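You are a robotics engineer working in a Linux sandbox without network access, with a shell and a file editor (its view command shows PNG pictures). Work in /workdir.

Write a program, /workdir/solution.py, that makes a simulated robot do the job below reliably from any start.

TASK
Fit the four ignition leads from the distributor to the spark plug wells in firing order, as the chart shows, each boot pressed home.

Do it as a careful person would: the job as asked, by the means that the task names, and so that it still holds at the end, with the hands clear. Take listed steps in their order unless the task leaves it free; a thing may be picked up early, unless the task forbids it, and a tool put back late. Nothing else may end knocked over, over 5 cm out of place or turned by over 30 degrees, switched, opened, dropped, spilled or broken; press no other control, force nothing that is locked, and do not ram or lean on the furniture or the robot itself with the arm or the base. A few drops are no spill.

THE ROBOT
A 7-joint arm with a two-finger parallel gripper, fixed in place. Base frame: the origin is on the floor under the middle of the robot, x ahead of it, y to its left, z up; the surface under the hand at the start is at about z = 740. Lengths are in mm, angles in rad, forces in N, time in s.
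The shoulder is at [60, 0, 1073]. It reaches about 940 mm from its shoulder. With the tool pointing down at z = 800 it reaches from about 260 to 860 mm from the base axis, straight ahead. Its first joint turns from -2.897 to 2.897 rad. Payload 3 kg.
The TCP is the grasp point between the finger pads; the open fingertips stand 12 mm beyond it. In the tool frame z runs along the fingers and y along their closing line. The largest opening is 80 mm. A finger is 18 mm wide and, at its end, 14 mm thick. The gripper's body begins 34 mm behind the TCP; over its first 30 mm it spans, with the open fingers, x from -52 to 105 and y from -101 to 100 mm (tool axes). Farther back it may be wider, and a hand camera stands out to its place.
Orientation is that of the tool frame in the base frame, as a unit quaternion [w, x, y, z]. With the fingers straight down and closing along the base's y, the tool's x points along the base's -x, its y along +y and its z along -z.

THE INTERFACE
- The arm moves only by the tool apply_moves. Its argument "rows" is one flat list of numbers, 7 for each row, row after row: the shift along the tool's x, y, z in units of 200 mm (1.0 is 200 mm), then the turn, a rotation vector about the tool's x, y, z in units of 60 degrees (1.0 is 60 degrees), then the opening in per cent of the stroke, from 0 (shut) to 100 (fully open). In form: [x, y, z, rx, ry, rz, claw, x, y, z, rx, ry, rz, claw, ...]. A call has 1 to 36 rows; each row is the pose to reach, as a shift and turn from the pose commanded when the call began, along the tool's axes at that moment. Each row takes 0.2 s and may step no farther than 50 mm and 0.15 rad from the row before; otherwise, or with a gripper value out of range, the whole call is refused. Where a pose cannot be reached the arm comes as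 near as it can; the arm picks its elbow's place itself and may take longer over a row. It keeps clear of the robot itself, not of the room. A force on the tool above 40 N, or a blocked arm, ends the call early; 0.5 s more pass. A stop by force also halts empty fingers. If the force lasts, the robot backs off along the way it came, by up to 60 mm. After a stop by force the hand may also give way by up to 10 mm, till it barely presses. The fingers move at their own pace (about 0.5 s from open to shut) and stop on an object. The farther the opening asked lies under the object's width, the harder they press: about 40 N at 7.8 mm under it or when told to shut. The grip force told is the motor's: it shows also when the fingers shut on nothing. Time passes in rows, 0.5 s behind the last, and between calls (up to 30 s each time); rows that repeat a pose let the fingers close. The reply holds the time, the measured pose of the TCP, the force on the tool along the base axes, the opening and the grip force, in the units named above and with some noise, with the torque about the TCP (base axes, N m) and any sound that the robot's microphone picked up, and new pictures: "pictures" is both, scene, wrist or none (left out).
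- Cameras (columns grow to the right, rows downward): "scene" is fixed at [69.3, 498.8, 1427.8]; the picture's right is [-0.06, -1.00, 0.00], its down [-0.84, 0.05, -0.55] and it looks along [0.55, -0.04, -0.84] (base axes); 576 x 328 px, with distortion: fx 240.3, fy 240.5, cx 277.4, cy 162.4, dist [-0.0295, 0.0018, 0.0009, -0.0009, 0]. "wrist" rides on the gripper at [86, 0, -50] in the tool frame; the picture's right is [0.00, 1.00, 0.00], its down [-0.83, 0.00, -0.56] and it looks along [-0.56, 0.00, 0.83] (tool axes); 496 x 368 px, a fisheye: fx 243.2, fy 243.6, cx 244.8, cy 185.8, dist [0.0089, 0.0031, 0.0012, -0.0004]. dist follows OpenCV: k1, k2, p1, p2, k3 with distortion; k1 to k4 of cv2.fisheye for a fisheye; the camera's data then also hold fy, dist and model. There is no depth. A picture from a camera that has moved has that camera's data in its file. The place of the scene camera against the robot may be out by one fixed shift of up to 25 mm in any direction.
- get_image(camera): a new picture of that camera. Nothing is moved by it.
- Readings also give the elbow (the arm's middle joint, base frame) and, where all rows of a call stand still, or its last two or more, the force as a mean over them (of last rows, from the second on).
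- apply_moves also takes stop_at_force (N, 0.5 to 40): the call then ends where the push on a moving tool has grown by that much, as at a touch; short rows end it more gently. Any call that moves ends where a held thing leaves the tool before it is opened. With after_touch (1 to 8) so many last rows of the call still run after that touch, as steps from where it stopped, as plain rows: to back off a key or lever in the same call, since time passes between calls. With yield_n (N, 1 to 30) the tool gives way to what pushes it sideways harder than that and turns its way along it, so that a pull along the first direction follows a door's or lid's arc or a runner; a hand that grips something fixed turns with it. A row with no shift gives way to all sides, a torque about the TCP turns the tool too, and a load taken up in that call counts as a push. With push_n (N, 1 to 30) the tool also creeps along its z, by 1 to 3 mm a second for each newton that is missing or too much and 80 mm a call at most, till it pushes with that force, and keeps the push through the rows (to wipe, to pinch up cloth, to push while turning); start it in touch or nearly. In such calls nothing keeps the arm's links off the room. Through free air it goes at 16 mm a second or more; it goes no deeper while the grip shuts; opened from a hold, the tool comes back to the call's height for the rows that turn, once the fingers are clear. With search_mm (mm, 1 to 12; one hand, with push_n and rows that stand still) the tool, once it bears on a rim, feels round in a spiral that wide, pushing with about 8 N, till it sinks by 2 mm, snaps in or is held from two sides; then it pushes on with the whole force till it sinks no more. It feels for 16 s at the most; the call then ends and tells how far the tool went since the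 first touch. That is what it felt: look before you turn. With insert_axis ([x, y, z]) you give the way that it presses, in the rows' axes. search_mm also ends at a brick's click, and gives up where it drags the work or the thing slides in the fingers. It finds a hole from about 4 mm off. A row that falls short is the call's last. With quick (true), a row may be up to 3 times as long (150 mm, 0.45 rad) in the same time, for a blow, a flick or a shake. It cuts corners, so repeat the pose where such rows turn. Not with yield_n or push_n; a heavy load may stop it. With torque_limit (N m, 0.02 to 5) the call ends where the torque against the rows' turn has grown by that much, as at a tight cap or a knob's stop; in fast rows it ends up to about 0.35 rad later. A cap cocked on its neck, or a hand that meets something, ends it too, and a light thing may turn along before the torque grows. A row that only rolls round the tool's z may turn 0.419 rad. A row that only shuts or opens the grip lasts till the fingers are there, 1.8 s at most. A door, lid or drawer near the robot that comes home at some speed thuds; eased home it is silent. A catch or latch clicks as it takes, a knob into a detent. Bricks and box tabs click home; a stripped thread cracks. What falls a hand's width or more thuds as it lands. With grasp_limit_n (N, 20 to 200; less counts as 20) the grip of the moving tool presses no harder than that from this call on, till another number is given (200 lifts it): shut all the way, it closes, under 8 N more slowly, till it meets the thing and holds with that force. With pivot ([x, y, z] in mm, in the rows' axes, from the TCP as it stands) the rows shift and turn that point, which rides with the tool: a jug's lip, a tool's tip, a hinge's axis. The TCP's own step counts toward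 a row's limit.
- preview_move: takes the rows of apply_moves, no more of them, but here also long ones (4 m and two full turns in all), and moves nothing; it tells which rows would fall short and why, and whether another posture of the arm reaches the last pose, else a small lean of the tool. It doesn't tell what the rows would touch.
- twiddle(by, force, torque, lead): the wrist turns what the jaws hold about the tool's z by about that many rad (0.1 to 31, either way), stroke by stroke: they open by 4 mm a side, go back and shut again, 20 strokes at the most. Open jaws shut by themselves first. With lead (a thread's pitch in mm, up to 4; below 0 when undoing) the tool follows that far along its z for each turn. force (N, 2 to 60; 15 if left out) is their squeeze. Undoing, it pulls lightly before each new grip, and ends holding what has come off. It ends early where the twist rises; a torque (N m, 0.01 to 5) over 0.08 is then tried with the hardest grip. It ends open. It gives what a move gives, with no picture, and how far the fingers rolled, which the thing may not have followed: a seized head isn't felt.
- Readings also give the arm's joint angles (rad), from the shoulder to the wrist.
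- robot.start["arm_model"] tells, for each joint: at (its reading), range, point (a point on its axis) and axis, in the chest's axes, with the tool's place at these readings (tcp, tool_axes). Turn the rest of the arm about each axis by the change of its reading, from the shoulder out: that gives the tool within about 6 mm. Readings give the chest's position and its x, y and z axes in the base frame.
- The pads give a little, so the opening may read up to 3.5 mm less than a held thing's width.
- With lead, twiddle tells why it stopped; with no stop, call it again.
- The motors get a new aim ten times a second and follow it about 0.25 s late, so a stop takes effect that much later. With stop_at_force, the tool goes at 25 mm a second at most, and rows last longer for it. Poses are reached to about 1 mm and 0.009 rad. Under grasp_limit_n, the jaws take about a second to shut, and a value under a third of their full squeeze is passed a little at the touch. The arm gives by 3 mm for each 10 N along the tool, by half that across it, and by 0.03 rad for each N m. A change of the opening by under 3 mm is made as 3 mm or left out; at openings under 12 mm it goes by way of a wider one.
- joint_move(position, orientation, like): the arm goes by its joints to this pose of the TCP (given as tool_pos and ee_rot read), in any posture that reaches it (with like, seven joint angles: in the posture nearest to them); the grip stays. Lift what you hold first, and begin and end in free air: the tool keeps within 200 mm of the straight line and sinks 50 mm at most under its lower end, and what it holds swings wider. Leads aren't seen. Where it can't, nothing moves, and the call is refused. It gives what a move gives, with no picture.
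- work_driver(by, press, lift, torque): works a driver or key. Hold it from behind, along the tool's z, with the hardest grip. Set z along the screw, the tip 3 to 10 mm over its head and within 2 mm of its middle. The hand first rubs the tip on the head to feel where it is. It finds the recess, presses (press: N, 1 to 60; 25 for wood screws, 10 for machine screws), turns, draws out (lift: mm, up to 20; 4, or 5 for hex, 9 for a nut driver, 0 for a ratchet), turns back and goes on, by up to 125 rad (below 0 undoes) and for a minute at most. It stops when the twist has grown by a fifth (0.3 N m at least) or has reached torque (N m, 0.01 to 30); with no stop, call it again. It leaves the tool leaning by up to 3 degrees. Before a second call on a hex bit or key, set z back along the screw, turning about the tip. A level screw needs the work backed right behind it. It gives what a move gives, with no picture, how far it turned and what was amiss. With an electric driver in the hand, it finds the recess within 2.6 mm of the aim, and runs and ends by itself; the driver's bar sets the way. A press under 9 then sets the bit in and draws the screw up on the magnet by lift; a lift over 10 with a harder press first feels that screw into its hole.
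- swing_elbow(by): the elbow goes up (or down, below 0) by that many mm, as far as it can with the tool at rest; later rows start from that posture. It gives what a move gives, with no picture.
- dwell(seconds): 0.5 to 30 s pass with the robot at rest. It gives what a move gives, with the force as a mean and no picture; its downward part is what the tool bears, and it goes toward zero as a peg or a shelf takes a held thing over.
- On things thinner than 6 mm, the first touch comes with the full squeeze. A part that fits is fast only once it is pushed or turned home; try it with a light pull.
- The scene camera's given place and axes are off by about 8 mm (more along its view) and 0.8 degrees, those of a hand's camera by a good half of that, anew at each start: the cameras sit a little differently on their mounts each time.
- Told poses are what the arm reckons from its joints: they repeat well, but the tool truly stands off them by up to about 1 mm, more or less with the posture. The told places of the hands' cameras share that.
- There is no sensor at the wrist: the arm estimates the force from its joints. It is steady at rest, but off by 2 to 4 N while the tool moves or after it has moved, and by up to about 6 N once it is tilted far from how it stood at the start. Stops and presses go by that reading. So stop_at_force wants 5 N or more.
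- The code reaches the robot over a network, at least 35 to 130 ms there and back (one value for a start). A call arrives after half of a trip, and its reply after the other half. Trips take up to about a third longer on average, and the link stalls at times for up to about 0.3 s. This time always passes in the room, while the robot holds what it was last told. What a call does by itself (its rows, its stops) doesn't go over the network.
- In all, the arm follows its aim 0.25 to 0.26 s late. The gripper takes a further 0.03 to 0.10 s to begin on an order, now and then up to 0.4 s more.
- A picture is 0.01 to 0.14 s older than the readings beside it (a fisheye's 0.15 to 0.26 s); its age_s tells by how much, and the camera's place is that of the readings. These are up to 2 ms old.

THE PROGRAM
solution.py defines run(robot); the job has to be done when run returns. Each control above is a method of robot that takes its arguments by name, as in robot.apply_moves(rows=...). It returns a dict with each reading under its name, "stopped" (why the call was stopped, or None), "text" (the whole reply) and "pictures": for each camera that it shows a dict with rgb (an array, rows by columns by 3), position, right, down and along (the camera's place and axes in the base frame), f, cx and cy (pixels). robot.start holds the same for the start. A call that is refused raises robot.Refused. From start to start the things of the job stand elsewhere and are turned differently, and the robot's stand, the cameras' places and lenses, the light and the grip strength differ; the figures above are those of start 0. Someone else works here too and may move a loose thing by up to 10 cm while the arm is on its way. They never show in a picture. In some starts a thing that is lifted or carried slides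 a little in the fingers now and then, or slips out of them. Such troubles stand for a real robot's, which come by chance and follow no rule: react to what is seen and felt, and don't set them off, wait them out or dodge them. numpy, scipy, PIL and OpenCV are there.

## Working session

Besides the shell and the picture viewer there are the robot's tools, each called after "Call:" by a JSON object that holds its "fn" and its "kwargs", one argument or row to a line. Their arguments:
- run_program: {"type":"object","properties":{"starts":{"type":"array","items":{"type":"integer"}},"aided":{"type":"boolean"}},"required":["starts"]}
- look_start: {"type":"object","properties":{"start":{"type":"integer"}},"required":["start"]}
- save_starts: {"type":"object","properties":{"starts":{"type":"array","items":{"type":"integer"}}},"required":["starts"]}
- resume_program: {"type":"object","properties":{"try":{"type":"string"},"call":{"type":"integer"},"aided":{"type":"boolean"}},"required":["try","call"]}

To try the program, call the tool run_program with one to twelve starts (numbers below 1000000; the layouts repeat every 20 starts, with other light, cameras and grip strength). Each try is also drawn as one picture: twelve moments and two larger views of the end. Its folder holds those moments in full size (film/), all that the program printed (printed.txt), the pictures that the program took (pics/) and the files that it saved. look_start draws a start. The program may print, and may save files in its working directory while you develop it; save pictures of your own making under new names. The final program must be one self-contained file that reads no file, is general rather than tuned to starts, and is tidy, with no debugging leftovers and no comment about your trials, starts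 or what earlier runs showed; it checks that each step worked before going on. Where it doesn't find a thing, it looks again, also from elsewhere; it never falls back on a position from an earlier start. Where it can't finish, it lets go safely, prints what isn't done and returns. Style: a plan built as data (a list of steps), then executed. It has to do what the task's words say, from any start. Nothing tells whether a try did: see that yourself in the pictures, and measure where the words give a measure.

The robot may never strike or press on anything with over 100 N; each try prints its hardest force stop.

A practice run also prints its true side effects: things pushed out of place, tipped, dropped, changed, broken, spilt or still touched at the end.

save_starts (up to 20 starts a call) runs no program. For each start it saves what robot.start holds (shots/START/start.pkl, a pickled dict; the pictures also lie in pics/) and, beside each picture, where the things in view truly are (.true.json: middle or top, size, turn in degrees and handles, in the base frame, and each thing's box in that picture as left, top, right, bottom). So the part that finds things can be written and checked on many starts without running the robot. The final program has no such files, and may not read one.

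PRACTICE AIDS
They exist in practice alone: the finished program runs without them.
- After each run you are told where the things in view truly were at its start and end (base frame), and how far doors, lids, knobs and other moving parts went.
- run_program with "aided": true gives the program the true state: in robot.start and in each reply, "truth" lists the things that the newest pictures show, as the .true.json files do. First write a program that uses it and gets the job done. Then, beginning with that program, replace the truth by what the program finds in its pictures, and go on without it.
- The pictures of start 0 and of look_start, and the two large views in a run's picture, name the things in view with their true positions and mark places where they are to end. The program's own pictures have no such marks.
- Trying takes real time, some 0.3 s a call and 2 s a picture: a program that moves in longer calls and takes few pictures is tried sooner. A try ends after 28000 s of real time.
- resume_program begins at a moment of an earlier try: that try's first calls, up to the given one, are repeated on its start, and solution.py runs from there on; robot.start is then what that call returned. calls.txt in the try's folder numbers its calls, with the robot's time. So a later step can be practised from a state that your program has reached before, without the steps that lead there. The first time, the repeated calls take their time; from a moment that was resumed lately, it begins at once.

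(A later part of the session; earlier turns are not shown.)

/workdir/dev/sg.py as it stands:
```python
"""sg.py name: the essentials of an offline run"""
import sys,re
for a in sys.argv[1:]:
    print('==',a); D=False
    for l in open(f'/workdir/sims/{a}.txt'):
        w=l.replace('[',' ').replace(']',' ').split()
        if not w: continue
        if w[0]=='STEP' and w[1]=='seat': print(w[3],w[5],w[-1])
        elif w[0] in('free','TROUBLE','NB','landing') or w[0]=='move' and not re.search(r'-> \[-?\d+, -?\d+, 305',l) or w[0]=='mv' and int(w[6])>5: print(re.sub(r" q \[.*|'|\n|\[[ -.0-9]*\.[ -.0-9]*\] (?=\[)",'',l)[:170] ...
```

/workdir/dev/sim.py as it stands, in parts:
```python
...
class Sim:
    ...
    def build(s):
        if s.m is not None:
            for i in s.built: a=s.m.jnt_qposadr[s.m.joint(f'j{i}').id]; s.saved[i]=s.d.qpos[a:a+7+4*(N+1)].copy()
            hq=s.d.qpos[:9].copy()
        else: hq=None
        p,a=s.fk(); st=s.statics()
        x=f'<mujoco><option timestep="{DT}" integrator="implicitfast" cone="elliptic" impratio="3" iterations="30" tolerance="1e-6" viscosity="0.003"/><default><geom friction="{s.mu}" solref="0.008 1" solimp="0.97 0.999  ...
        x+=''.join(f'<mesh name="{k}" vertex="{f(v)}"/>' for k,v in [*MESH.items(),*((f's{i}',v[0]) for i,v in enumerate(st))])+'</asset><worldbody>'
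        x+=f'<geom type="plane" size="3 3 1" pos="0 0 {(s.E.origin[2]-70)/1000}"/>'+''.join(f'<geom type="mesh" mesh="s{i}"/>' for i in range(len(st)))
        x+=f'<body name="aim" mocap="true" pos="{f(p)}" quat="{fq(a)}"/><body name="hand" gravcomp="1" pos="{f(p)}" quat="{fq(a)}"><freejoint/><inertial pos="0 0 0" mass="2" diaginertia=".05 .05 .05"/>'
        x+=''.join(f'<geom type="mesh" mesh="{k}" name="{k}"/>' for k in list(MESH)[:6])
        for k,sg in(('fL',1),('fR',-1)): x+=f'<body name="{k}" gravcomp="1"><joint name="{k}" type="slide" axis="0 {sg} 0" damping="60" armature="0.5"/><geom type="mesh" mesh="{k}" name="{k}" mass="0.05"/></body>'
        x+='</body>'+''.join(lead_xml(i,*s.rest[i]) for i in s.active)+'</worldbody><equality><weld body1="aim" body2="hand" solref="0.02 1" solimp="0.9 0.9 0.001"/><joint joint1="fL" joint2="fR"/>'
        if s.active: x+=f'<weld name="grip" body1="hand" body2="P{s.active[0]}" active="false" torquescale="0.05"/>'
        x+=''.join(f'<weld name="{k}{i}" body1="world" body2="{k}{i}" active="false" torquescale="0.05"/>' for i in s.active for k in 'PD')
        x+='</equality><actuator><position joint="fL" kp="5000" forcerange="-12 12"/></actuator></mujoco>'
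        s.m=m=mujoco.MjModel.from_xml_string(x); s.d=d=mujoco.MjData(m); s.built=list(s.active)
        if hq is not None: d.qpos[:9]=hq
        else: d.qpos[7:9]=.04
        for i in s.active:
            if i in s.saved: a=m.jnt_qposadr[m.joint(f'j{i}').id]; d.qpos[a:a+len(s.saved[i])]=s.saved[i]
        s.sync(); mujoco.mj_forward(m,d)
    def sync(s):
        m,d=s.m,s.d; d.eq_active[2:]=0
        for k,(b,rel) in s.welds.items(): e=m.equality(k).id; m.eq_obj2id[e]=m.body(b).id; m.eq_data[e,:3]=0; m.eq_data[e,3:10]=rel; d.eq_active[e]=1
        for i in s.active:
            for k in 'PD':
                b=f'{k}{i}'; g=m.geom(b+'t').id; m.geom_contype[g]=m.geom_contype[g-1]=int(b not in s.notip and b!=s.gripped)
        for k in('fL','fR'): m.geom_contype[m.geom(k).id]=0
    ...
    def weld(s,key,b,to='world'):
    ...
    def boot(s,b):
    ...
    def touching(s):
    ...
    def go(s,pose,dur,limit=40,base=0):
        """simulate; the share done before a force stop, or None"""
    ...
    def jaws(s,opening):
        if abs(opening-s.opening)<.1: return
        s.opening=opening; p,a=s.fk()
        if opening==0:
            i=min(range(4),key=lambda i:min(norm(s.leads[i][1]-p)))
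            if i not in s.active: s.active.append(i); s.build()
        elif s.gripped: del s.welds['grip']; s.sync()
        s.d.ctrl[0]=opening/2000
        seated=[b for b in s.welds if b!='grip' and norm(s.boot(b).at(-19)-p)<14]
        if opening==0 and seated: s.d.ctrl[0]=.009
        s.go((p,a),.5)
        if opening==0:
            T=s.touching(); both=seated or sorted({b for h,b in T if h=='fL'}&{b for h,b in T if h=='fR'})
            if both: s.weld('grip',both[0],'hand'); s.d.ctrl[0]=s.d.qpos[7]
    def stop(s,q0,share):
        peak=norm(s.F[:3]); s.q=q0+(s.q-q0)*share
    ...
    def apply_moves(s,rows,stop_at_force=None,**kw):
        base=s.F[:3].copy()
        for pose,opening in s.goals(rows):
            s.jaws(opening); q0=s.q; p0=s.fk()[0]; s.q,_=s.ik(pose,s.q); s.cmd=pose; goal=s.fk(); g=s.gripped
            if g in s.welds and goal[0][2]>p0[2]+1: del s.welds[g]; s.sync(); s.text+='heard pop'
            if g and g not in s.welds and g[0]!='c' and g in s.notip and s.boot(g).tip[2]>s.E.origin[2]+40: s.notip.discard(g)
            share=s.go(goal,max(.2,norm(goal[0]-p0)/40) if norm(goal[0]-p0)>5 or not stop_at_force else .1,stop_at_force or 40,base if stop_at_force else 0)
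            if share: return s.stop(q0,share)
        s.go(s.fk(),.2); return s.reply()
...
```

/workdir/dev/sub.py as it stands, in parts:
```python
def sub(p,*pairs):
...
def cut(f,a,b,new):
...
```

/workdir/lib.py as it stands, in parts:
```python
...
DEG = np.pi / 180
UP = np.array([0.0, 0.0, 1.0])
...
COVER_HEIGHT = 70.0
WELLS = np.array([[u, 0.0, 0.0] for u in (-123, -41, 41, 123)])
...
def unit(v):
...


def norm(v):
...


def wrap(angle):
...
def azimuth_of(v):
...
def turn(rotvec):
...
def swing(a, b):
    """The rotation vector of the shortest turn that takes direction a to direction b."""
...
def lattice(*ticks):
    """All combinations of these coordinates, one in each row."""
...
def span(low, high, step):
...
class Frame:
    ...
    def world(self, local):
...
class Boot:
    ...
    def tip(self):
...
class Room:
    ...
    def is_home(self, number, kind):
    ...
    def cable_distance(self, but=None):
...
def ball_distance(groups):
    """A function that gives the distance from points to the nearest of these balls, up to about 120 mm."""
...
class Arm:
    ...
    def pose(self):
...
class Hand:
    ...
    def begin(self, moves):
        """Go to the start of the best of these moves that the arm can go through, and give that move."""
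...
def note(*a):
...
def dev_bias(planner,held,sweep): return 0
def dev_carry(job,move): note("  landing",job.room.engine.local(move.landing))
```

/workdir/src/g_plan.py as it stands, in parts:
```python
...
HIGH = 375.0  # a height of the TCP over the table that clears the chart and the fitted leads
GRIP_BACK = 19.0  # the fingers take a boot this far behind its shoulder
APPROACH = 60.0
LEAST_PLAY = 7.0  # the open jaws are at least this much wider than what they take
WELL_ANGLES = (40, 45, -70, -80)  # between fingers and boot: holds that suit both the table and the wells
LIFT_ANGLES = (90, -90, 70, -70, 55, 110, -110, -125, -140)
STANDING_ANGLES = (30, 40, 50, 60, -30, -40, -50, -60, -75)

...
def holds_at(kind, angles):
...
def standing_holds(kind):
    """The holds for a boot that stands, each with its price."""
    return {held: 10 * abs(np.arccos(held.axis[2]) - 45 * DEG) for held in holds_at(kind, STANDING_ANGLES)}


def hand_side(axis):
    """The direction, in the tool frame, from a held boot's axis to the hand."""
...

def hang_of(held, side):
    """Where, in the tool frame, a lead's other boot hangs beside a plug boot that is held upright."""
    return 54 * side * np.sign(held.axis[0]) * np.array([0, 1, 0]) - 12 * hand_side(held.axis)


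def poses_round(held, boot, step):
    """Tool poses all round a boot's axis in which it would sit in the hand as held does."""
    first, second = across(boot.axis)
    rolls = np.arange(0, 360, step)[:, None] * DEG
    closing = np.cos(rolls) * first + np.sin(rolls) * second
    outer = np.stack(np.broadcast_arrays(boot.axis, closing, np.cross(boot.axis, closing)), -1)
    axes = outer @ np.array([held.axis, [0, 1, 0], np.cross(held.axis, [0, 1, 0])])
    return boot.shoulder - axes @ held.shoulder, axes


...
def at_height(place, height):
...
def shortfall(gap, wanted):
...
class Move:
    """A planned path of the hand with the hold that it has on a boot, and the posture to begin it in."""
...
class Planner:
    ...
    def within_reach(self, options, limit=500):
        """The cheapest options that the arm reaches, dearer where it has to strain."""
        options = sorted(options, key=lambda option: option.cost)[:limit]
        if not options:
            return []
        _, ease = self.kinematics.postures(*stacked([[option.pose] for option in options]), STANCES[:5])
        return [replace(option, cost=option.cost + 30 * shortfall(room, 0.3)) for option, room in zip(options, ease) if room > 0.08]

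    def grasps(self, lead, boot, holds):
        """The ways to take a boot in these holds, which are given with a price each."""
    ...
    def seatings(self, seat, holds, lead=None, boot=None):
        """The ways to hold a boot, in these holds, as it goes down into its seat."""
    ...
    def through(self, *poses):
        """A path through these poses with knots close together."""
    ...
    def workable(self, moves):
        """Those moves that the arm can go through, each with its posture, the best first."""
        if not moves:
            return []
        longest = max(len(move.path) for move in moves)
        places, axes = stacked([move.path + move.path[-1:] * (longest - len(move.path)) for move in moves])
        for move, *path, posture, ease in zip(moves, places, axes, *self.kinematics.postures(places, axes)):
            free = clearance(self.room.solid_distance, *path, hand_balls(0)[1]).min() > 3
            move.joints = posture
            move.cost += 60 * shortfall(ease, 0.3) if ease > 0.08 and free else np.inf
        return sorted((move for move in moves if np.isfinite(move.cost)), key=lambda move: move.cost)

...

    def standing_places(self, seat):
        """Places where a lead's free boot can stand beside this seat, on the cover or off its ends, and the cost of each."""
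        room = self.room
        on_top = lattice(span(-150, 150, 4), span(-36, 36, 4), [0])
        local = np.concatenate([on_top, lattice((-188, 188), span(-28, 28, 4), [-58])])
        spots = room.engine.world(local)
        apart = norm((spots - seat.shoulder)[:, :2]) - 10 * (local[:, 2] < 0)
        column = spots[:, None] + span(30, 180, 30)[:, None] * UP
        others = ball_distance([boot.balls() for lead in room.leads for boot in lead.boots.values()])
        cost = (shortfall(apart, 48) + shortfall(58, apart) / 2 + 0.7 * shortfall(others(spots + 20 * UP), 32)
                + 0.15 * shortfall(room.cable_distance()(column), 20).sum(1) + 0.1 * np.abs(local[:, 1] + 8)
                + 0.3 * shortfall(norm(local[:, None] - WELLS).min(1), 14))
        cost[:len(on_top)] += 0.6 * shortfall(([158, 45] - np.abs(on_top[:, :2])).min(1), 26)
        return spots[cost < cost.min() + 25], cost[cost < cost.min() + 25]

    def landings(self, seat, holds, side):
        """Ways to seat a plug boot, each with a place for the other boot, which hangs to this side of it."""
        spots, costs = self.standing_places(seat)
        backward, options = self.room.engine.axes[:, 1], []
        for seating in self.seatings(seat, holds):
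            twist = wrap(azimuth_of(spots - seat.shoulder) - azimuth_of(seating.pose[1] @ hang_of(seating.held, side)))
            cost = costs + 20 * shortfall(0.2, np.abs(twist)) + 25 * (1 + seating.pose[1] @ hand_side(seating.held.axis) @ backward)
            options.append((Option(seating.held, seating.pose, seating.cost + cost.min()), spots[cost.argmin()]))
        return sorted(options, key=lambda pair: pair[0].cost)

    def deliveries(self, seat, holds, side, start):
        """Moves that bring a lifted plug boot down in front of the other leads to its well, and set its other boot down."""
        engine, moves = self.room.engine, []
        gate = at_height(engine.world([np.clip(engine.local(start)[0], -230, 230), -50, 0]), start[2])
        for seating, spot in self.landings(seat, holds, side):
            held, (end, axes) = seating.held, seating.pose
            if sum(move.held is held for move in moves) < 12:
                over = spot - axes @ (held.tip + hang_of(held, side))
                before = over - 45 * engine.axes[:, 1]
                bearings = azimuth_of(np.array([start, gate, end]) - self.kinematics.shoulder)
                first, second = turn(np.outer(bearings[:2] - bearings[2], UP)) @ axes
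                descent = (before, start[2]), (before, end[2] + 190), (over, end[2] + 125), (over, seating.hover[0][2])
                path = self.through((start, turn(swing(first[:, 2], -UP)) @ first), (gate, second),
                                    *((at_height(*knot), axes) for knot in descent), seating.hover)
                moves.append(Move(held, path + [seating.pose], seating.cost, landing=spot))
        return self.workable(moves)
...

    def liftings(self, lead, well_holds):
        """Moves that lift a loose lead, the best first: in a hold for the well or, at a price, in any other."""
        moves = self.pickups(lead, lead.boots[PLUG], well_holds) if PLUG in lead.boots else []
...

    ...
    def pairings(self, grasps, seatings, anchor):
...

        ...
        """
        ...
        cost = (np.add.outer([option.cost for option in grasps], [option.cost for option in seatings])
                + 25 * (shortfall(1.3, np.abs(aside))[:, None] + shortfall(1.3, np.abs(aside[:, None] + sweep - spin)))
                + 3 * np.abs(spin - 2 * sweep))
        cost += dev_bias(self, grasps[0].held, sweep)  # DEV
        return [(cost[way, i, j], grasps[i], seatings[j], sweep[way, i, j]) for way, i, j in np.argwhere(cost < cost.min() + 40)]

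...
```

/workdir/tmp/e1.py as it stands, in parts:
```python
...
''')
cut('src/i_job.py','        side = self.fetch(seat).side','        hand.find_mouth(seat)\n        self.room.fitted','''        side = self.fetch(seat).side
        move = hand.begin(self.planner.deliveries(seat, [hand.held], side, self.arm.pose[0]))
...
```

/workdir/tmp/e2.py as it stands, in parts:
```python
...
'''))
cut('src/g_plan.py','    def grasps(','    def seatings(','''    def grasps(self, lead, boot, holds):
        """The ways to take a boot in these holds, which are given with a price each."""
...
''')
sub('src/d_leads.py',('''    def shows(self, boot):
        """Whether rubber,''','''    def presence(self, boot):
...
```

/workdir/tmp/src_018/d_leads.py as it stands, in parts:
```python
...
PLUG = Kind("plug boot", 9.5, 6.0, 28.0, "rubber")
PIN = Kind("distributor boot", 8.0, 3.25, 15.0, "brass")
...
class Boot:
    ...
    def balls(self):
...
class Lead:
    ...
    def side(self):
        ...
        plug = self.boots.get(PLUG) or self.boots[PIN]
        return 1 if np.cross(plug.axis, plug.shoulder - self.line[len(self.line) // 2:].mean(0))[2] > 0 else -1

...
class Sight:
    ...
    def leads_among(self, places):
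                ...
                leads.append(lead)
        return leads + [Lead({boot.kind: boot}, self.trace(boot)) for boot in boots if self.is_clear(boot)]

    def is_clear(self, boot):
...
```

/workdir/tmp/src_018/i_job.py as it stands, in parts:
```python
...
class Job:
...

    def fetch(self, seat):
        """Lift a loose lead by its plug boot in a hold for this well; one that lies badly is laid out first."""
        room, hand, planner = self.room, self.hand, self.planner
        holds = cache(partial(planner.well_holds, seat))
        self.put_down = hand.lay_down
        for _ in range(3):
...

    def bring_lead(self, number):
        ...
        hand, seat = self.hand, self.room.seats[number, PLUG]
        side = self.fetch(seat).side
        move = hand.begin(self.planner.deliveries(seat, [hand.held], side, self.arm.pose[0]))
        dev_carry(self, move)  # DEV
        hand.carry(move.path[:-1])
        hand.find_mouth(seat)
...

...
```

View /workdir/tmp/v.png

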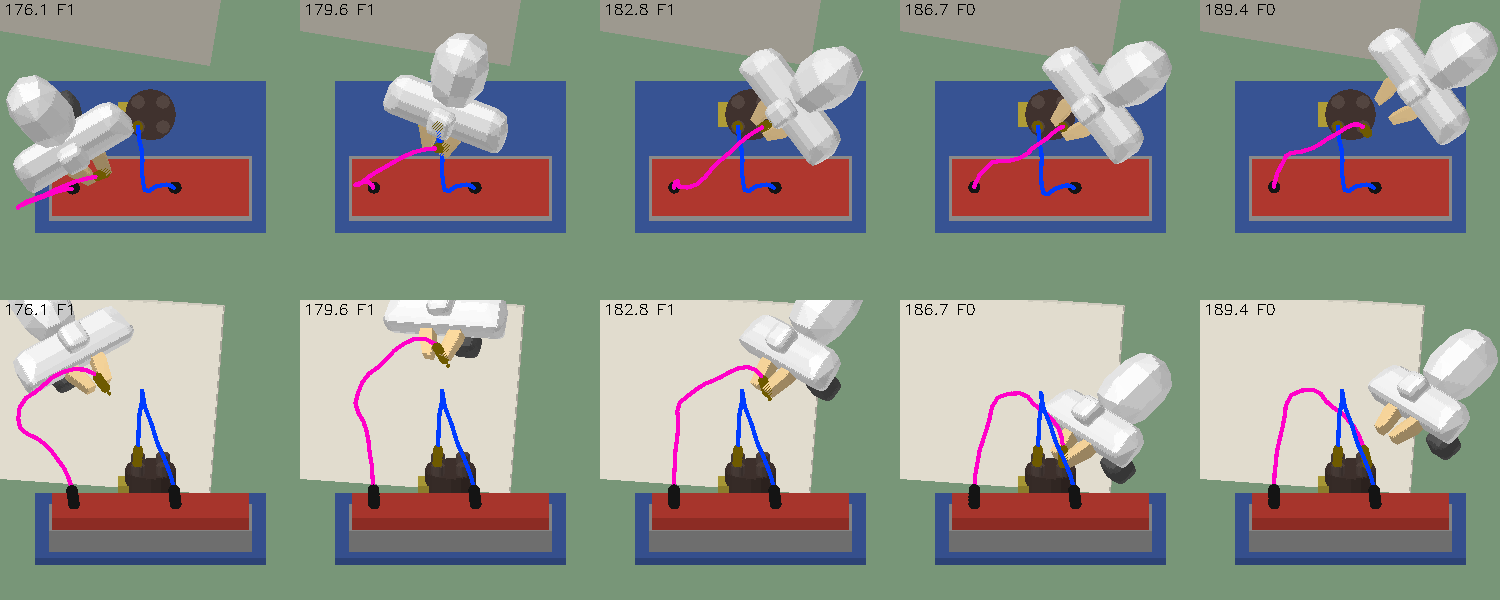

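```bash
cd /workdir && cat dev/sub.py && cd dev && python - <<'E'
from sub import *
import os; os.chdir('/workdir')
s=open('dev/sim.py').read().replace('torquescale="0.05"','torquescale="1"').replace("'3142'","'3412'"); open('dev/sim.py','w').write(s)
cut('src/g_plan.py','    def standing_places','    def liftings','''    def standing_places(self, seat):
        """Places on the cover where a lead's free boot can stand beside this seat, and the cost of each."""
        room = self.room
        local = lattice(span(-140, 140, 4), span(-28, 28, 4), [0])
        spots = room.engine.world(local)
        apart = norm((spots - seat.shoulder)[:, :2])
        column = spots[:, None] + span(30, 180, 30)[:, None] * UP
        others = ball_distance([boot.balls() for key, boot in room.seats.items() if room.is_home(*key)])
        cost = (shortfall(apart, 46) + shortfall(56, apart) / 2 + 0.7 * shortfall(others(spots + 20 * UP), 32)
                + 0.15 * shortfall(room.cable_distance()(column), 20).sum(1) + 0.1 * np.abs(local[:, 1])
                + 0.3 * shortfall(norm(local[:, None] - WELLS).min(1), 14) + 0.6 * shortfall(16, np.abs(local[:, 1])))
        return spots[cost < cost.min() + 25], cost[cost < cost.min() + 25]

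    def landings(self, number, holds, side):
        """Ways to seat a plug boot, each with a place for the other boot, which hangs to this side of it.

        The nearer that side is to the lead's tower, the less the cable is twisted in the end.
        """
        seat, tower = (self.room.seats[number, kind] for kind in (PLUG, PIN))
        spots, costs = self.standing_places(seat)
        options = []
        for seating in self.seatings(seat, holds):
            beside = azimuth_of(seating.pose[1] @ loop_side(seating.held, side))
            cost = (costs + 20 * shortfall(0.2, np.abs(wrap(azimuth_of(spots - seat.shoulder) - beside)))
                    + 6 * abs(wrap(azimuth_of(tower.shoulder - seat.shoulder) - beside)))
            options.append((replace(seating, cost=seating.cost + cost.min()), spots[cost.argmin()]))
        return sorted(options, key=lambda pair: pair[0].cost)

    def deliveries(self, number, holds, side, start, bulk=None):
        """Moves that bring a lifted plug boot to its well, and set its other boot down beside it on the way.

        A bent lead, whose bulk lies in another direction (in the tool frame) than usual, is tilted to hang as usual.
        """
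        moves = []
        for seating, spot in self.landings(number, holds, side):
            held, (end, axes) = seating.held, seating.pose
            if sum(move.held is held for move in moves) < 12:
                usual = unit(0.3 * loop_side(held, side) - held.axis)
                tilted = axes @ turn(swing(usual if bulk is None else bulk, usual))
                over = spot - HANG * axes @ loop_side(held, side) - tilted @ held.tip
                before = over + 45 * axes @ hand_side(held.axis)
                first = turn(UP * np.subtract(*azimuth_of(np.array([start, end]) - self.kinematics.shoulder))) @ axes
                descent = at_height(before, start[2]), before + 150 * UP, over + 90 * UP, over + 12 * UP
                path = self.through((start, turn(swing(first[:, 2], -UP)) @ first), *((place, tilted) for place in descent), seating.hover)
                moves.append(Move(held, path + [seating.pose], seating.cost, landing=spot))
        return self.workable(moves)

    def well_holds(self, number, side):
        """The holds in which a plug boot can go into this lead's well, each with its price."""
        moves = self.deliveries(number, holds_at(PLUG, WELL_ANGLES), side, self.room.engine.world([0, -30, HIGH - COVER_HEIGHT]))
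        return {move.held: move.cost - moves[0].cost + 8 * (move.held.axis[0] < 0) for move in reversed(moves)}

''')
cut('src/g_plan.py','def hang_of','def poses_round','''def loop_side(held, side):
    """The direction, in the tool frame, from a held plug boot to its lead's other boot."""
    return side * np.sign(held.axis[0]) * np.array([0, 1, 0])


''')
sub('src/g_plan.py',
("APPROACH = 60.0\n","APPROACH = 60.0\nHANG = 57.0  # how far beside an upright plug boot the other boot hangs\n"),
("STANDING_ANGLES = (30, 40, 50, 60, -30, -40, -50, -60, -75)","STANDING_ANGLES = {50: 0, 40: 3, 60: 2, 30: 30, -40: 25, -50: 15, -60: 10, -75: 10}  # and their prices"),
("    return {held: 10 * abs(np.arccos(held.axis[2]) - 45 * DEG) for held in holds_at(kind, STANDING_ANGLES)}","    return {held: price for angle, price in STANDING_ANGLES.items() for held in holds_at(kind, [angle])}"),
("""                + 25 * (shortfall(1.3, np.abs(aside))[:, None] + shortfall(1.3, np.abs(aside[:, None] + sweep - spin)))
                + 3 * np.abs(spin - 2 * sweep))
        cost += dev_bias(self, grasps[0].held, sweep)  # DEV
""","""                + 25 * (shortfall(1.7, np.abs(aside))[:, None] + shortfall(1.5, np.abs(aside[:, None] + sweep - spin)))
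                + 4 * np.abs(spin) + 2 * np.abs(sweep))
"""))
sub('src/d_leads.py',("self.line[len(self.line) // 2:].mean(0)","self.line[-4:].mean(0)"))
sub('src/i_job.py',
("    def fetch(self, seat):","    def fetch(self, number):"),("planner.well_holds, seat","planner.well_holds, number"),
("""                return lead
""","""                return lead.side, unit(lead.line.mean(0) - lead.line[0]) @ move.path[1][1]
"""),
("""        side = self.fetch(seat).side
        move = hand.begin(self.planner.deliveries(seat, [hand.held], side, self.arm.pose[0]))
        dev_carry(self, move)  # DEV
""","""        side, bulk = self.fetch(number)
        move = hand.begin(self.planner.deliveries(number, [hand.held], side, self.arm.pose[0], bulk))
        note("  landing", self.room.engine.local(move.landing), bulk)  # DEV
"""))
E
cd .. && python build.py lib && cd dev && time python sim.py a 8 11 4 3 9 12 && python sg.py a8 a11
```

```text
def sub(p,*pairs):
    s=open('/workdir/'+p).read()
    for a,b in pairs:
        assert s.count(a)==1,(p,a,s.count(a))
        s=s.replace(a,b)
    open('/workdir/'+p,'w').write(s)
def cut(f,a,b,new):
    f='/workdir/'+f; s=open(f).read(); i=s.index(a); j=s.index(b,i) if b else len(s); open(f,'w').write(s[:i]+new+s[j:])
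8 OK |1P c7a40 c9a40 |1D c3a50 F7@61 |2P c4a45 c3a45 |2D c9a50 F6@152 F14@168 F19@171 |3P c5a40 c12a40 |3D c22a50 |4P c15a-70 c23a-70 |4D c20a60 !fingers did not close on d |4D c44a40 F6@357 F21@376 F13@379 (103s)
11 OK |1P c4a40 c13a40 |1D c10a50 F9@62 !fingers did not close on d |1D c30a50 |2P c47a-140 c28a-140 c4a45 c10a45 |2D c73a60 F11@211 F8@212 F9@213 !fingers did not close on d F8@214 F7@216 |2D c67a40 F23@254 F13@257 |3P c48a90 c9a90 c4a40 c4a40 |3D c27a50 F7@393 F7@395 |4P c57a-90 c21a-90 c15a-70 c13a-70 |4D c10a50 F11@513 (137s)
3 FAIL |1P c7a40 c11a40 |1D c4a50 F27@72 F16@75 |2P c24a-70 c15a-70 |2D c67a40 F7@150 F8@151 F43@152 !arm was stopped: force pas F46@152 F42@155 |2D F52@155 !arm was stopped: force pas |2D F47@155 !arm was stopped: force pas (31s)
4 OK |1P c7a45 c11a45 |1D c174a-75 F8@77 |2P c20a-70 c18a-70 |2D c56a40 |3P c22a-70 c8a-70 |3D c50a40 |4P c40a110 c7a110 c4a45 c21a45 |4D c17a50 F9@414 (102s)
12 FAIL |1P c10a45 c12a45 |1D c10a50 F15@73 F13@76 |2P c21a-70 c17a-70 |2D c85a50 F43@157 !arm was stopped: force pas F47@157 F7@159 F6@161 |2D c38a50 F14@181 F31@196 F42@198 F43@198 !arm was stopped: force pas |2D F45@198 !arm was stopped: force pas (39s)
9 OK |1P c7a40 c8a40 |1D c7a50 |2P c4a45 c3a45 |2D c20a50 F20@169 F13@171 |3P c28a-80 c27a-80 F42@211 !arm was stopped: force pas c9a-81 |3P c5a45 c11a45 |3D c37a40 F11@338 F7@340 |4P c39a90 c4a90 c4a40 c13a40 |4D c28a40 F19@498 F13@500 (113s)
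== a8
first plug 0.00
  move cost 8.65 alpha 40 [225, 66, 305] h138 t[0, -5] -> [44, 7, 19] h157 t[0, -40]
  landing [-0.66 -0.24 -0.71]
first distributor 41.20
  free [-0.15  0.06 -0.99]
  move cost 3.28 alpha 50 [-5, 16, 34] h-141 t[5, -42] -> [-21, 100, 45] h-143 t[0, -50]
   mv 60.80 [-5. 16. 34.] peak 7 (fL, D3) (fR, D3) w 12.50 
second plug 70.50
  move cost 3.14 alpha 45 [-349, -61, 305] h-156 t[0, -2] -> [127, 6, 19] h150 t[0, -45]
  landing [-0.7  -0.26 -0.67]
second distributor 130.20
  free [-0.09 -0.07 -0.99]
  move cost 8.85 alpha 50 [86, 18, 33] h151 t[3, -56] -> [-21, 139, 45] h-135 t[0, -50]
   mv 152.30 [86. 18. 33.] peak 6 (fL, D1) (fR, D1) w 13.40 
   mv 168.50 [-21. 140.  45.] peak 14 (fR, D1) w 25.00 
   mv 170.80 [-55. 115. 108.] peak 19 (fL, D1) w 24.00 
third plug 170.80
  move cost 12.47 alpha 40 [363, -73, 305] h-22 t[0, -2] -> [-119, -6, 19] h37 t[0, -40]
  landing [-0.62 -0.26 -0.74]
third distributor 222.70
  free [ 0.15 -0.1  -0.98]
  move cost 21.81 alpha 50 [-95, 28, 32] h-152 t[-5, -59] -> [26, 102, 45] h127 t[0, -50]
fourth plug 262.60
  move cost 22.92 alpha -70 [-241, -81, 305] h-170 t[0, 6] -> [-43, -7, 19] h165 t[0, 70]
  landing [ 0.93  0.27 -0.25]
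fourth distributor 308.40
  free [-0.07 -0.32 -0.94]
  move cost 19.87 alpha 60 [-3, -18, 32] h15 t[-11, -43] -> [22, 138, 45] h90 t[0, -60]
  TROUBLE the fingers did not close on the distributor boot alone
fourth distributor 336.70
  free [-0.08 -0.35 -0.93]
  move cost 43.53 alpha 40 [-3, -18, 32] h-23 t[5, -19] -> [22, 138, 45] h97 t[0, -40]
   mv 357.20 [ -3. -18.  32.] peak 6 (fL, D0) (fR, D0) w 14.10 
   mv 376.30 [ 27. 139.  44.] peak 21 (fL, D0) w 31.70 
   mv 378.60 [ 97. 146.  72.] peak 13 (fL, D0) w 24.00 
== a11
first plug 0.00
  move cost 12.57 alpha 40 [296, -61, 305] h13 t[0, -4] -> [45, -6, 19] h38 t[0, -40]
  landing [-0.64 -0.23 -0.74]
first distributor 42.70
  free [ 0.22 -0.06 -0.97]
  move cost 9.59 alpha 50 [76, 24, 34] h110 t[-9, -39] -> [-18, 99, 45] h113 t[0, -50]
   mv 62.50 [76. 24. 34.] peak 9 (fL, D2) (fR, D2) w 0.80 
  TROUBLE the fingers did not close on the distributor boot alone
first distributor 66.80
  free [ 0.21 -0.06 -0.98]
  move cost 29.60 alpha 50 [83, 21, 35] h62 t[3, -38] -> [-13, 101, 45] h113 t[0, -50]
second plug 96.40
  move cost 27.58 alpha -140 [287, -110, 281] h141 t[0, 4] -> [287, -110, -52] h141 t[0, 50]
  move cost 9.73 alpha 45 [275, -96, 305] h112 t[0, -5] -> [129, 4, 19] h128 t[0, -45]
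  landing [-0.71 -0.25 -0.66]
second distributor 188.50
  free [-0.29 -0.2  -0.94]
  move cost 73.05 alpha 60 [87, 13, 33] h-21 t[-15, -43] -> [-13, 139, 45] h98 t[0, -60]
   mv 210.60 [87. 13. 33.] peak 11 (body, c2_2) (fR, c1_0) w 25.80 
   mv 211.80 [87. 13. 33.] peak 8 (body, c2_2) (fR, c1_0) w -0.00 
   mv 213.10 [87. 13. 33.] peak 9 (body, c2_2) (fR, D1) (fR, c1_0) w 25.80 
  TROUBLE the fingers did not close on the distributor boot alone
   mv 213.80 [87. 13. 33.] peak 8 (body, c2_2) (fR, c1_0) w 25.90 
   mv 216.10 [ 74. -55.  62.] peak 7 (body, c2_2) (fR, c1_0) w 28.20 
second distributor 216.10
  free [-0.24 -0.07 -0.97]
  move cost 66.81 alpha 40 [92, 33, 31] h130 t[6, -53] -> [-13, 140, 45] h105 t[0, -40]
   mv 254.50 [-12. 140.  46.] peak 23 (fR, D1) w 31.90 
   mv 256.70 [ 53. 158.  78.] peak 13 (fR, D1) w 24.00 
third plug 256.70
  move cost 8.66 alpha 90 [280, -107, 273] h-14 t[0, 0] -> [280, -107, -52] h-14 t[0, 0]
  move cost 3.55 alpha 40 [259, -96, 305] h-21 t[0, -3] -> [-121, -7, 19] h15 t[0, -40]
  landing [-0.68 -0.29 -0.67]
third distributor 352.00
  free [ 0.04 -0.42 -0.91]
  move cost 27.16 alpha 50 [-83, -4, 34] h5 t[0, -25] -> [27, 101, 45] h113 t[0, -50]
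   mv 392.80 [ 28. 101.  45.] peak 7 (fL, D3) w 26.70 
   mv 395.10 [ 61. 114. 111.] peak 7 (fL, D3) w 24.00 
fourth plug 395.10
  move cost 21.03 alpha -90 [-262, -110, 273] h-140 t[0, 0] -> [-262, -110, -52] h-140 t[0, 0]
  move cost 12.91 alpha -70 [-245, -102, 305] h-175 t[0, 6] -> [-43, -7, 19] h165 t[0, 70]
  landing [ 0.93  0.25 -0.29]
fourth distributor 488.60
  free [-0.12 -0.06 -0.99]
  move cost 10.41 alpha 50 [6, -19, 32] h12 t[-8, -48] -> [22, 138, 45] h90 t[0, -50]
   mv 513.30 [  6. -19.  32.] peak 11 (fL, D0) (fR, D0) w 12.40 
real	4m42.025s
user	8m35.836s
sys	0m1.704s
```

```bash
cd /workdir/dev && python - <<'E'
from sub import *
sub('dev/sim.py',
('<default class="l"><geom contype="1"/></default>','<default class="l"><geom contype="7" conaffinity="4"/></default><default class="h"><geom conaffinity="2"/></default>'),
('<body name="hand" gravcomp="1"','<body name="hand" childclass="h" gravcomp="1"'),
("=int(b not in s.notip and b!=s.gripped)","=4+(b not in s.notip)+2*(b!=s.gripped)"),
("s.boot(g).tip[2]>s.E.origin[2]+40","s.boot(g).tip[2]>s.E.origin[2]+70"),
("""        s.go((p,a),.5)
        if opening==0:
            T=s.touching(); both=seated or sorted({b for h,b in T if h=='fL'}&{b for h,b in T if h=='fR'})
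            if both: s.weld('grip',both[0],'hand'); s.d.ctrl[0]=s.d.qpos[7]
""","""        if opening or seated: s.go((p,a),.5)
        for k in range(40 if opening==0 else 0):
            s.go((p,a),.012); T=s.touching(); both=seated or sorted({b for h,b in T if h=='fL'}&{b for h,b in T if h=='fR'})
            if both and (k>30 or seated or s.d.qpos[7]<{'P':.0099,'D':.0087,'c':.004}[both[0][0]]): s.weld('grip',both[0],'hand'); s.d.ctrl[0]=s.d.qpos[7]; break
"""))
sub('dev/sg.py',(r"|\[[ -.0-9]*\.[ -.0-9]*\] (?=\[)",r"|(?<=\d )\[[ -.0-9]*\.[ -.0-9]*\] (?=\[)"))
sub('src/g_plan.py',
("shortfall(apart, 46) + shortfall(56, apart) / 2 + 0.7 * shortfall(others(spots + 20 * UP), 32)","shortfall(apart, 51) + shortfall(56, apart) + 0.7 * shortfall(others(spots + 20 * UP), 29)"),
("unit(0.3 * loop_side(held, side) - held.axis)","unit(0.3 * loop_side(held, side) - 0.07 * hand_side(held.axis) - held.axis)"),
("over = spot - HANG * axes @ loop_side(held, side) - tilted @ held.tip","over = spot - axes @ hang_of(held, side) - tilted @ held.tip"),
("beside = azimuth_of(seating.pose[1] @ loop_side(seating.held, side))","beside = azimuth_of(seating.pose[1] @ hang_of(seating.held, side))"),
("20 * shortfall(0.2, np.abs(wrap","30 * shortfall(0.05, np.abs(wrap"),
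("HANG = 57.0  # how far beside an upright plug boot the other boot hangs\n",""),
("def poses_round",'''def hang_of(held, side):
    """Where, in the tool frame, a lead's other boot hangs beside a plug boot that is held upright."""
    return 57 * loop_side(held, side) - 12 * hand_side(held.axis)


def poses_round'''),
("30 * shortfall(room, 0.3)","30 * shortfall(room, 0.2)"),("60 * shortfall(ease, 0.3)","80 * shortfall(ease, 0.2)"))
sub('src/i_job.py',("self.room.engine.local(move.landing), bulk)","self.room.engine.local(move.landing))"))
E
cd .. && python build.py lib && cd dev && time python sim.py a 8 11 4 3 9 12 && python sg.py a11 a12 a3
```

```text
8 OK |1P c7a40 c10a40 |1D c6a50 |2P c4a45 c6a45 |2D c7a50 |3P c8a40 c23a40 |3D c12a50 |4P c21a-70 c19a-70 |4D c21a40 (72s)
11 OK |1P c4a45 c12a45 |1D c12a50 |2P c47a-140 c28a-140 c4a40 c9a40 |2D c57a60 |3P c48a90 c9a90 c4a45 c5a45 |3D c25a40 |4P c49a-90 c21a-90 c13a-70 c17a-70 |4D c11a50 (101s)
4 OK |1P c7a45 c12a45 |1D c152a-75 F8@76 |2P c22a-70 c23a-70 |2D c27a40 |3P c13a-70 c5a-70 |3D c53a40 |4P c40a110 c7a110 c4a45 c23a45 |4D c15a50 (89s)
3 FAIL |1P c7a40 c9a40 |1D c14a-75 |2P c24a-70 c18a-70 |2D c16a40 F12@151 F9@152 F17@170 |3P c39a90 c11a90 c4a40 c3a40 F48@254 !arm was stopped: force pas c18a40 |3P c4a40 c6a40 F43@324 !arm was stopped: force pas c18a40 |3P c4a40 c6a40 F52@395 !arm was stopped: force pas c20a40 (76s)
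12 FAIL |1P c4a45 c12a45 |1D c12a50 |2P c18a-70 c20a-70 |2D c54a50 F42@168 !arm was stopped: force pas F44@168 F8@169 |2D c1a50 c13a50 F9@218 F49@219 F7@221 !boot is not home yet |2D c18a-70 c26a-70 !boot is not home yet (46s)
9 FAIL |1P c7a40 c9a40 |1D c8a50 |2P c4a45 c6a45 |2D c6a50 F13@148 F10@149 |3P c26a-80 c23a-80 |3D c4a50 c9a50 !boot is not home yet |3D c4a45 c4a45 !boot is not home yet |3D c8a50 c15a50 !boot is not home yet (75s)
== a11
first plug 0.00
  move cost 12.32 alpha 45 [296, -60, 305] h-17 t[0, -4] -> [42, -7, 19] h8 t[0, -45]
  landing [92. 16.  0.]
first distributor 47.00
  free [90. 25.  0.] [ 0.16  0.24 -0.96]
  move cost 11.50 alpha 50 [92, 19, 34] h110 t[12, -37] -> [-13, 101, 45] h113 t[0, -50]
second plug 79.80
  move cost 27.50 alpha -140 [-244, -150, 281] h-91 t[0, 4] -> [-244, -150, -52] h-91 t[0, 50]
  move cost 9.23 alpha 40 [-225, -132, 305] h171 t[0, -2] -> [128, 5, 19] h135 t[0, -40]
  landing [76. 20.  0.]
second distributor 179.70
  free [79. 14.  1.] [-0.18 -0.15 -0.97]
  move cost 57.07 alpha 60 [84, 13, 35] h-19 t[-9, -48] -> [-13, 139, 45] h98 t[0, -60]
third plug 225.50
  move cost 8.66 alpha 90 [280, -107, 273] h-14 t[0, 0] -> [280, -107, -52] h-14 t[0, 0]
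  move cost 4.54 alpha 45 [260, -95, 305] h-28 t[0, -3] -> [-122, -7, 19] h8 t[0, -45]
  landing [-72.  16.   0.]
third distributor 320.70
  free [-81.  12.   1.] [ 0.02  0.08 -1.  ]
  move cost 25.03 alpha 40 [-81, 3, 34] h8 t[2, -44] -> [26, 102, 45] h120 t[0, -40]
fourth plug 365.00
  move cost 21.03 alpha -90 [-262, -110, 273] h-140 t[0, 0] -> [-262, -110, -52] h-140 t[0, 0]
  move cost 17.35 alpha -70 [-243, -101, 305] h-175 t[0, 6] -> [-43, -7, 19] h165 t[0, 70]
  landing [ 8. -8.  0.]
fourth distributor 457.00
  free [-0. -7. -0.] [ 0.07 -0.05 -1.  ]
  move cost 11.18 alpha 50 [-1, -12, 34] h17 t[4, -46] -> [27, 137, 45] h83 t[0, -50]
== a12
first plug 0.00
  move cost 12.33 alpha 45 [363, -79, 305] h-24 t[0, -3] -> [42, -7, 19] h7 t[0, -45]
  landing [92. 16.  0.]
first distributor 48.60
  free [87. 24.  0.] [ 0.1   0.25 -0.96]
  move cost 11.60 alpha 50 [90, 17, 34] h110 t[14, -40] -> [-13, 101, 45] h113 t[0, -50]
second plug 81.60
  move cost 19.83 alpha -70 [-286, -68, 305] h-22 t[0, 4] -> [129, 4, 19] h-60 t[0, 70]
  landing [76. 20.  0.]
second distributor 139.80
  free [83. 22. -0.] [-0.28 -0.16 -0.95]
  move cost 54.05 alpha 50 [87, 23, 34] h-53 t[-3, -31] -> [-27, 137, 45] h-82 t[0, -50]
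   mv 167.50 [ 86.  23. 161.] peak 42 (fL, c2_8) (fL, c2_9) w 14.90 the force passed its limit at 42 N
  TROUBLE the arm was stopped: the force passed its limit at 42 N
   mv 167.90 [ 84.  23. 165.] peak 44 (fL, c2_8) (fL, c2_9) w 17.50 the force passed its limit at 44 N
   mv 169.10 [ 84.  23. 165.] peak 8 (fL, c2_8) w 24.30 
second distributor 171.40
  free [124.  74. -57.] [ 0.23 -0.07 -0.97]
  move cost 13.39 alpha 50 [282, -132, 278] h-22 t[0, 3] -> [282, -132, -58] h-22 t[0, 40]
   mv 218.50 [ 282. -132.  -42.] peak 9 (bump, c1_2) (bump, c1_3) (fL, D1) w 17.40 touch
   mv 218.60 [ 282. -132.  -40.] peak 49 (fL, D1) w 27.00 the force passed its limit at 49 N
   mv 220.90 [ 292. -108.   31.] peak 7 (fL, D1) w 27.00 
  TROUBLE the boot is not home yet
second distributor 220.90
  move cost 26.23 alpha -70 [190, 26, 305] h-80 t[0, 10] -> [130, 2, 19] h-75 t[0, 70]
  landing [76. 20.  0.]
  TROUBLE the boot is not home yet
== a3
first plug 0.00
  move cost 9.15 alpha 40 [318, -33, 305] h130 t[0, -3] -> [44, 7, 19] h158 t[0, -40]
  landing [-12.   8.   0.]
first distributor 45.40
  free [-7.  8. -0.] [-0.15 -0.07 -0.99]
  move cost 13.64 alpha -75 [-3, 10, 33] h107 t[-2, 66] -> [-22, 97, 45] h105 t[0, 75]
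second plug 74.50
  move cost 18.10 alpha -70 [-276, -30, 305] h-14 t[0, 4] -> [129, 4, 19] h-52 t[0, 70]
  landing [76. 20.  0.]
second distributor 128.40
  free [82. 21.  0.] [-0.26 -0.1  -0.96]
  move cost 15.79 alpha 40 [96, 29, 31] h130 t[5, -55] -> [-14, 142, 45] h128 t[0, -40]
   mv 151.10 [100.  32.  32.] peak 12 (fL, P1) w 25.60 touch
   mv 152.00 [100.  32.  32.] peak 9 w 13.60 
   mv 170.40 [ 25. 115. 106.] peak 17 (fR, D1) w 24.00 
third plug 170.40
  move cost 11.12 alpha 90 [-262, -110, 273] h39 t[0, 0] -> [-262, -110, -52] h39 t[0, 0]
  move cost 3.16 alpha 40 [-244, -101, 305] h21 t[-3, -4] -> [-122, -7, 19] h8 t[0, -40]
  landing [-72.  16.   0.]
   mv 253.60 [-121.   -8.   47.] peak 48 (fR, D0) w 16.80 the force passed its limit at 48 N
  TROUBLE the arm was stopped: the force passed its limit at 48 N
  move cost 18.06 alpha 40 [-262, -110, 281] h39 t[0, 4] -> [-262, -110, -52] h39 t[0, 50]
third plug 279.30
  move cost 5.74 alpha 40 [-243, -100, 305] h29 t[-3, -4] -> [-121, -7, 19] h15 t[0, -40]
  landing [-76.  20.   0.]
   mv 323.60 [-120.   -8.   46.] peak 43 (fR, D0) w 16.80 the force passed its limit at 43 N
  TROUBLE the arm was stopped: the force passed its limit at 43 N
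  move cost 18.11 alpha 40 [-262, -110, 281] h39 t[0, 4] -> [-262, -110, -52] h39 t[0, 50]
third plug 349.40
  move cost 5.82 alpha 40 [-243, -101, 305] h29 t[-3, -4] -> [-121, -7, 19] h15 t[0, -40]
  landing [-76.  20.   0.]
   mv 395.10 [-121.   -8.   49.] peak 52 (fR, D0) w 16.80 the force passed its limit at 52 N
  TROUBLE the arm was stopped: the force passed its limit at 52 N
  move cost 20.04 alpha 40 [-267, -117, 281] h64 t[0, 4] -> [-267, -117, -52] h64 t[0, 50]
real	3m56.140s
user	7m36.907s
sys	0m0.574s
```

```bash
cd /workdir/dev && python sv.py a3 118 128 && cp ../tmp/v.png ../tmp/v1.png && python sv.py a3 249 254 && python -c "
import cv2,numpy as np
cv2.imwrite('../tmp/v.png',np.vstack([cv2.imread('../tmp/v1.png'),cv2.imread('../tmp/v.png')]))"
```

```text
(no output)
```

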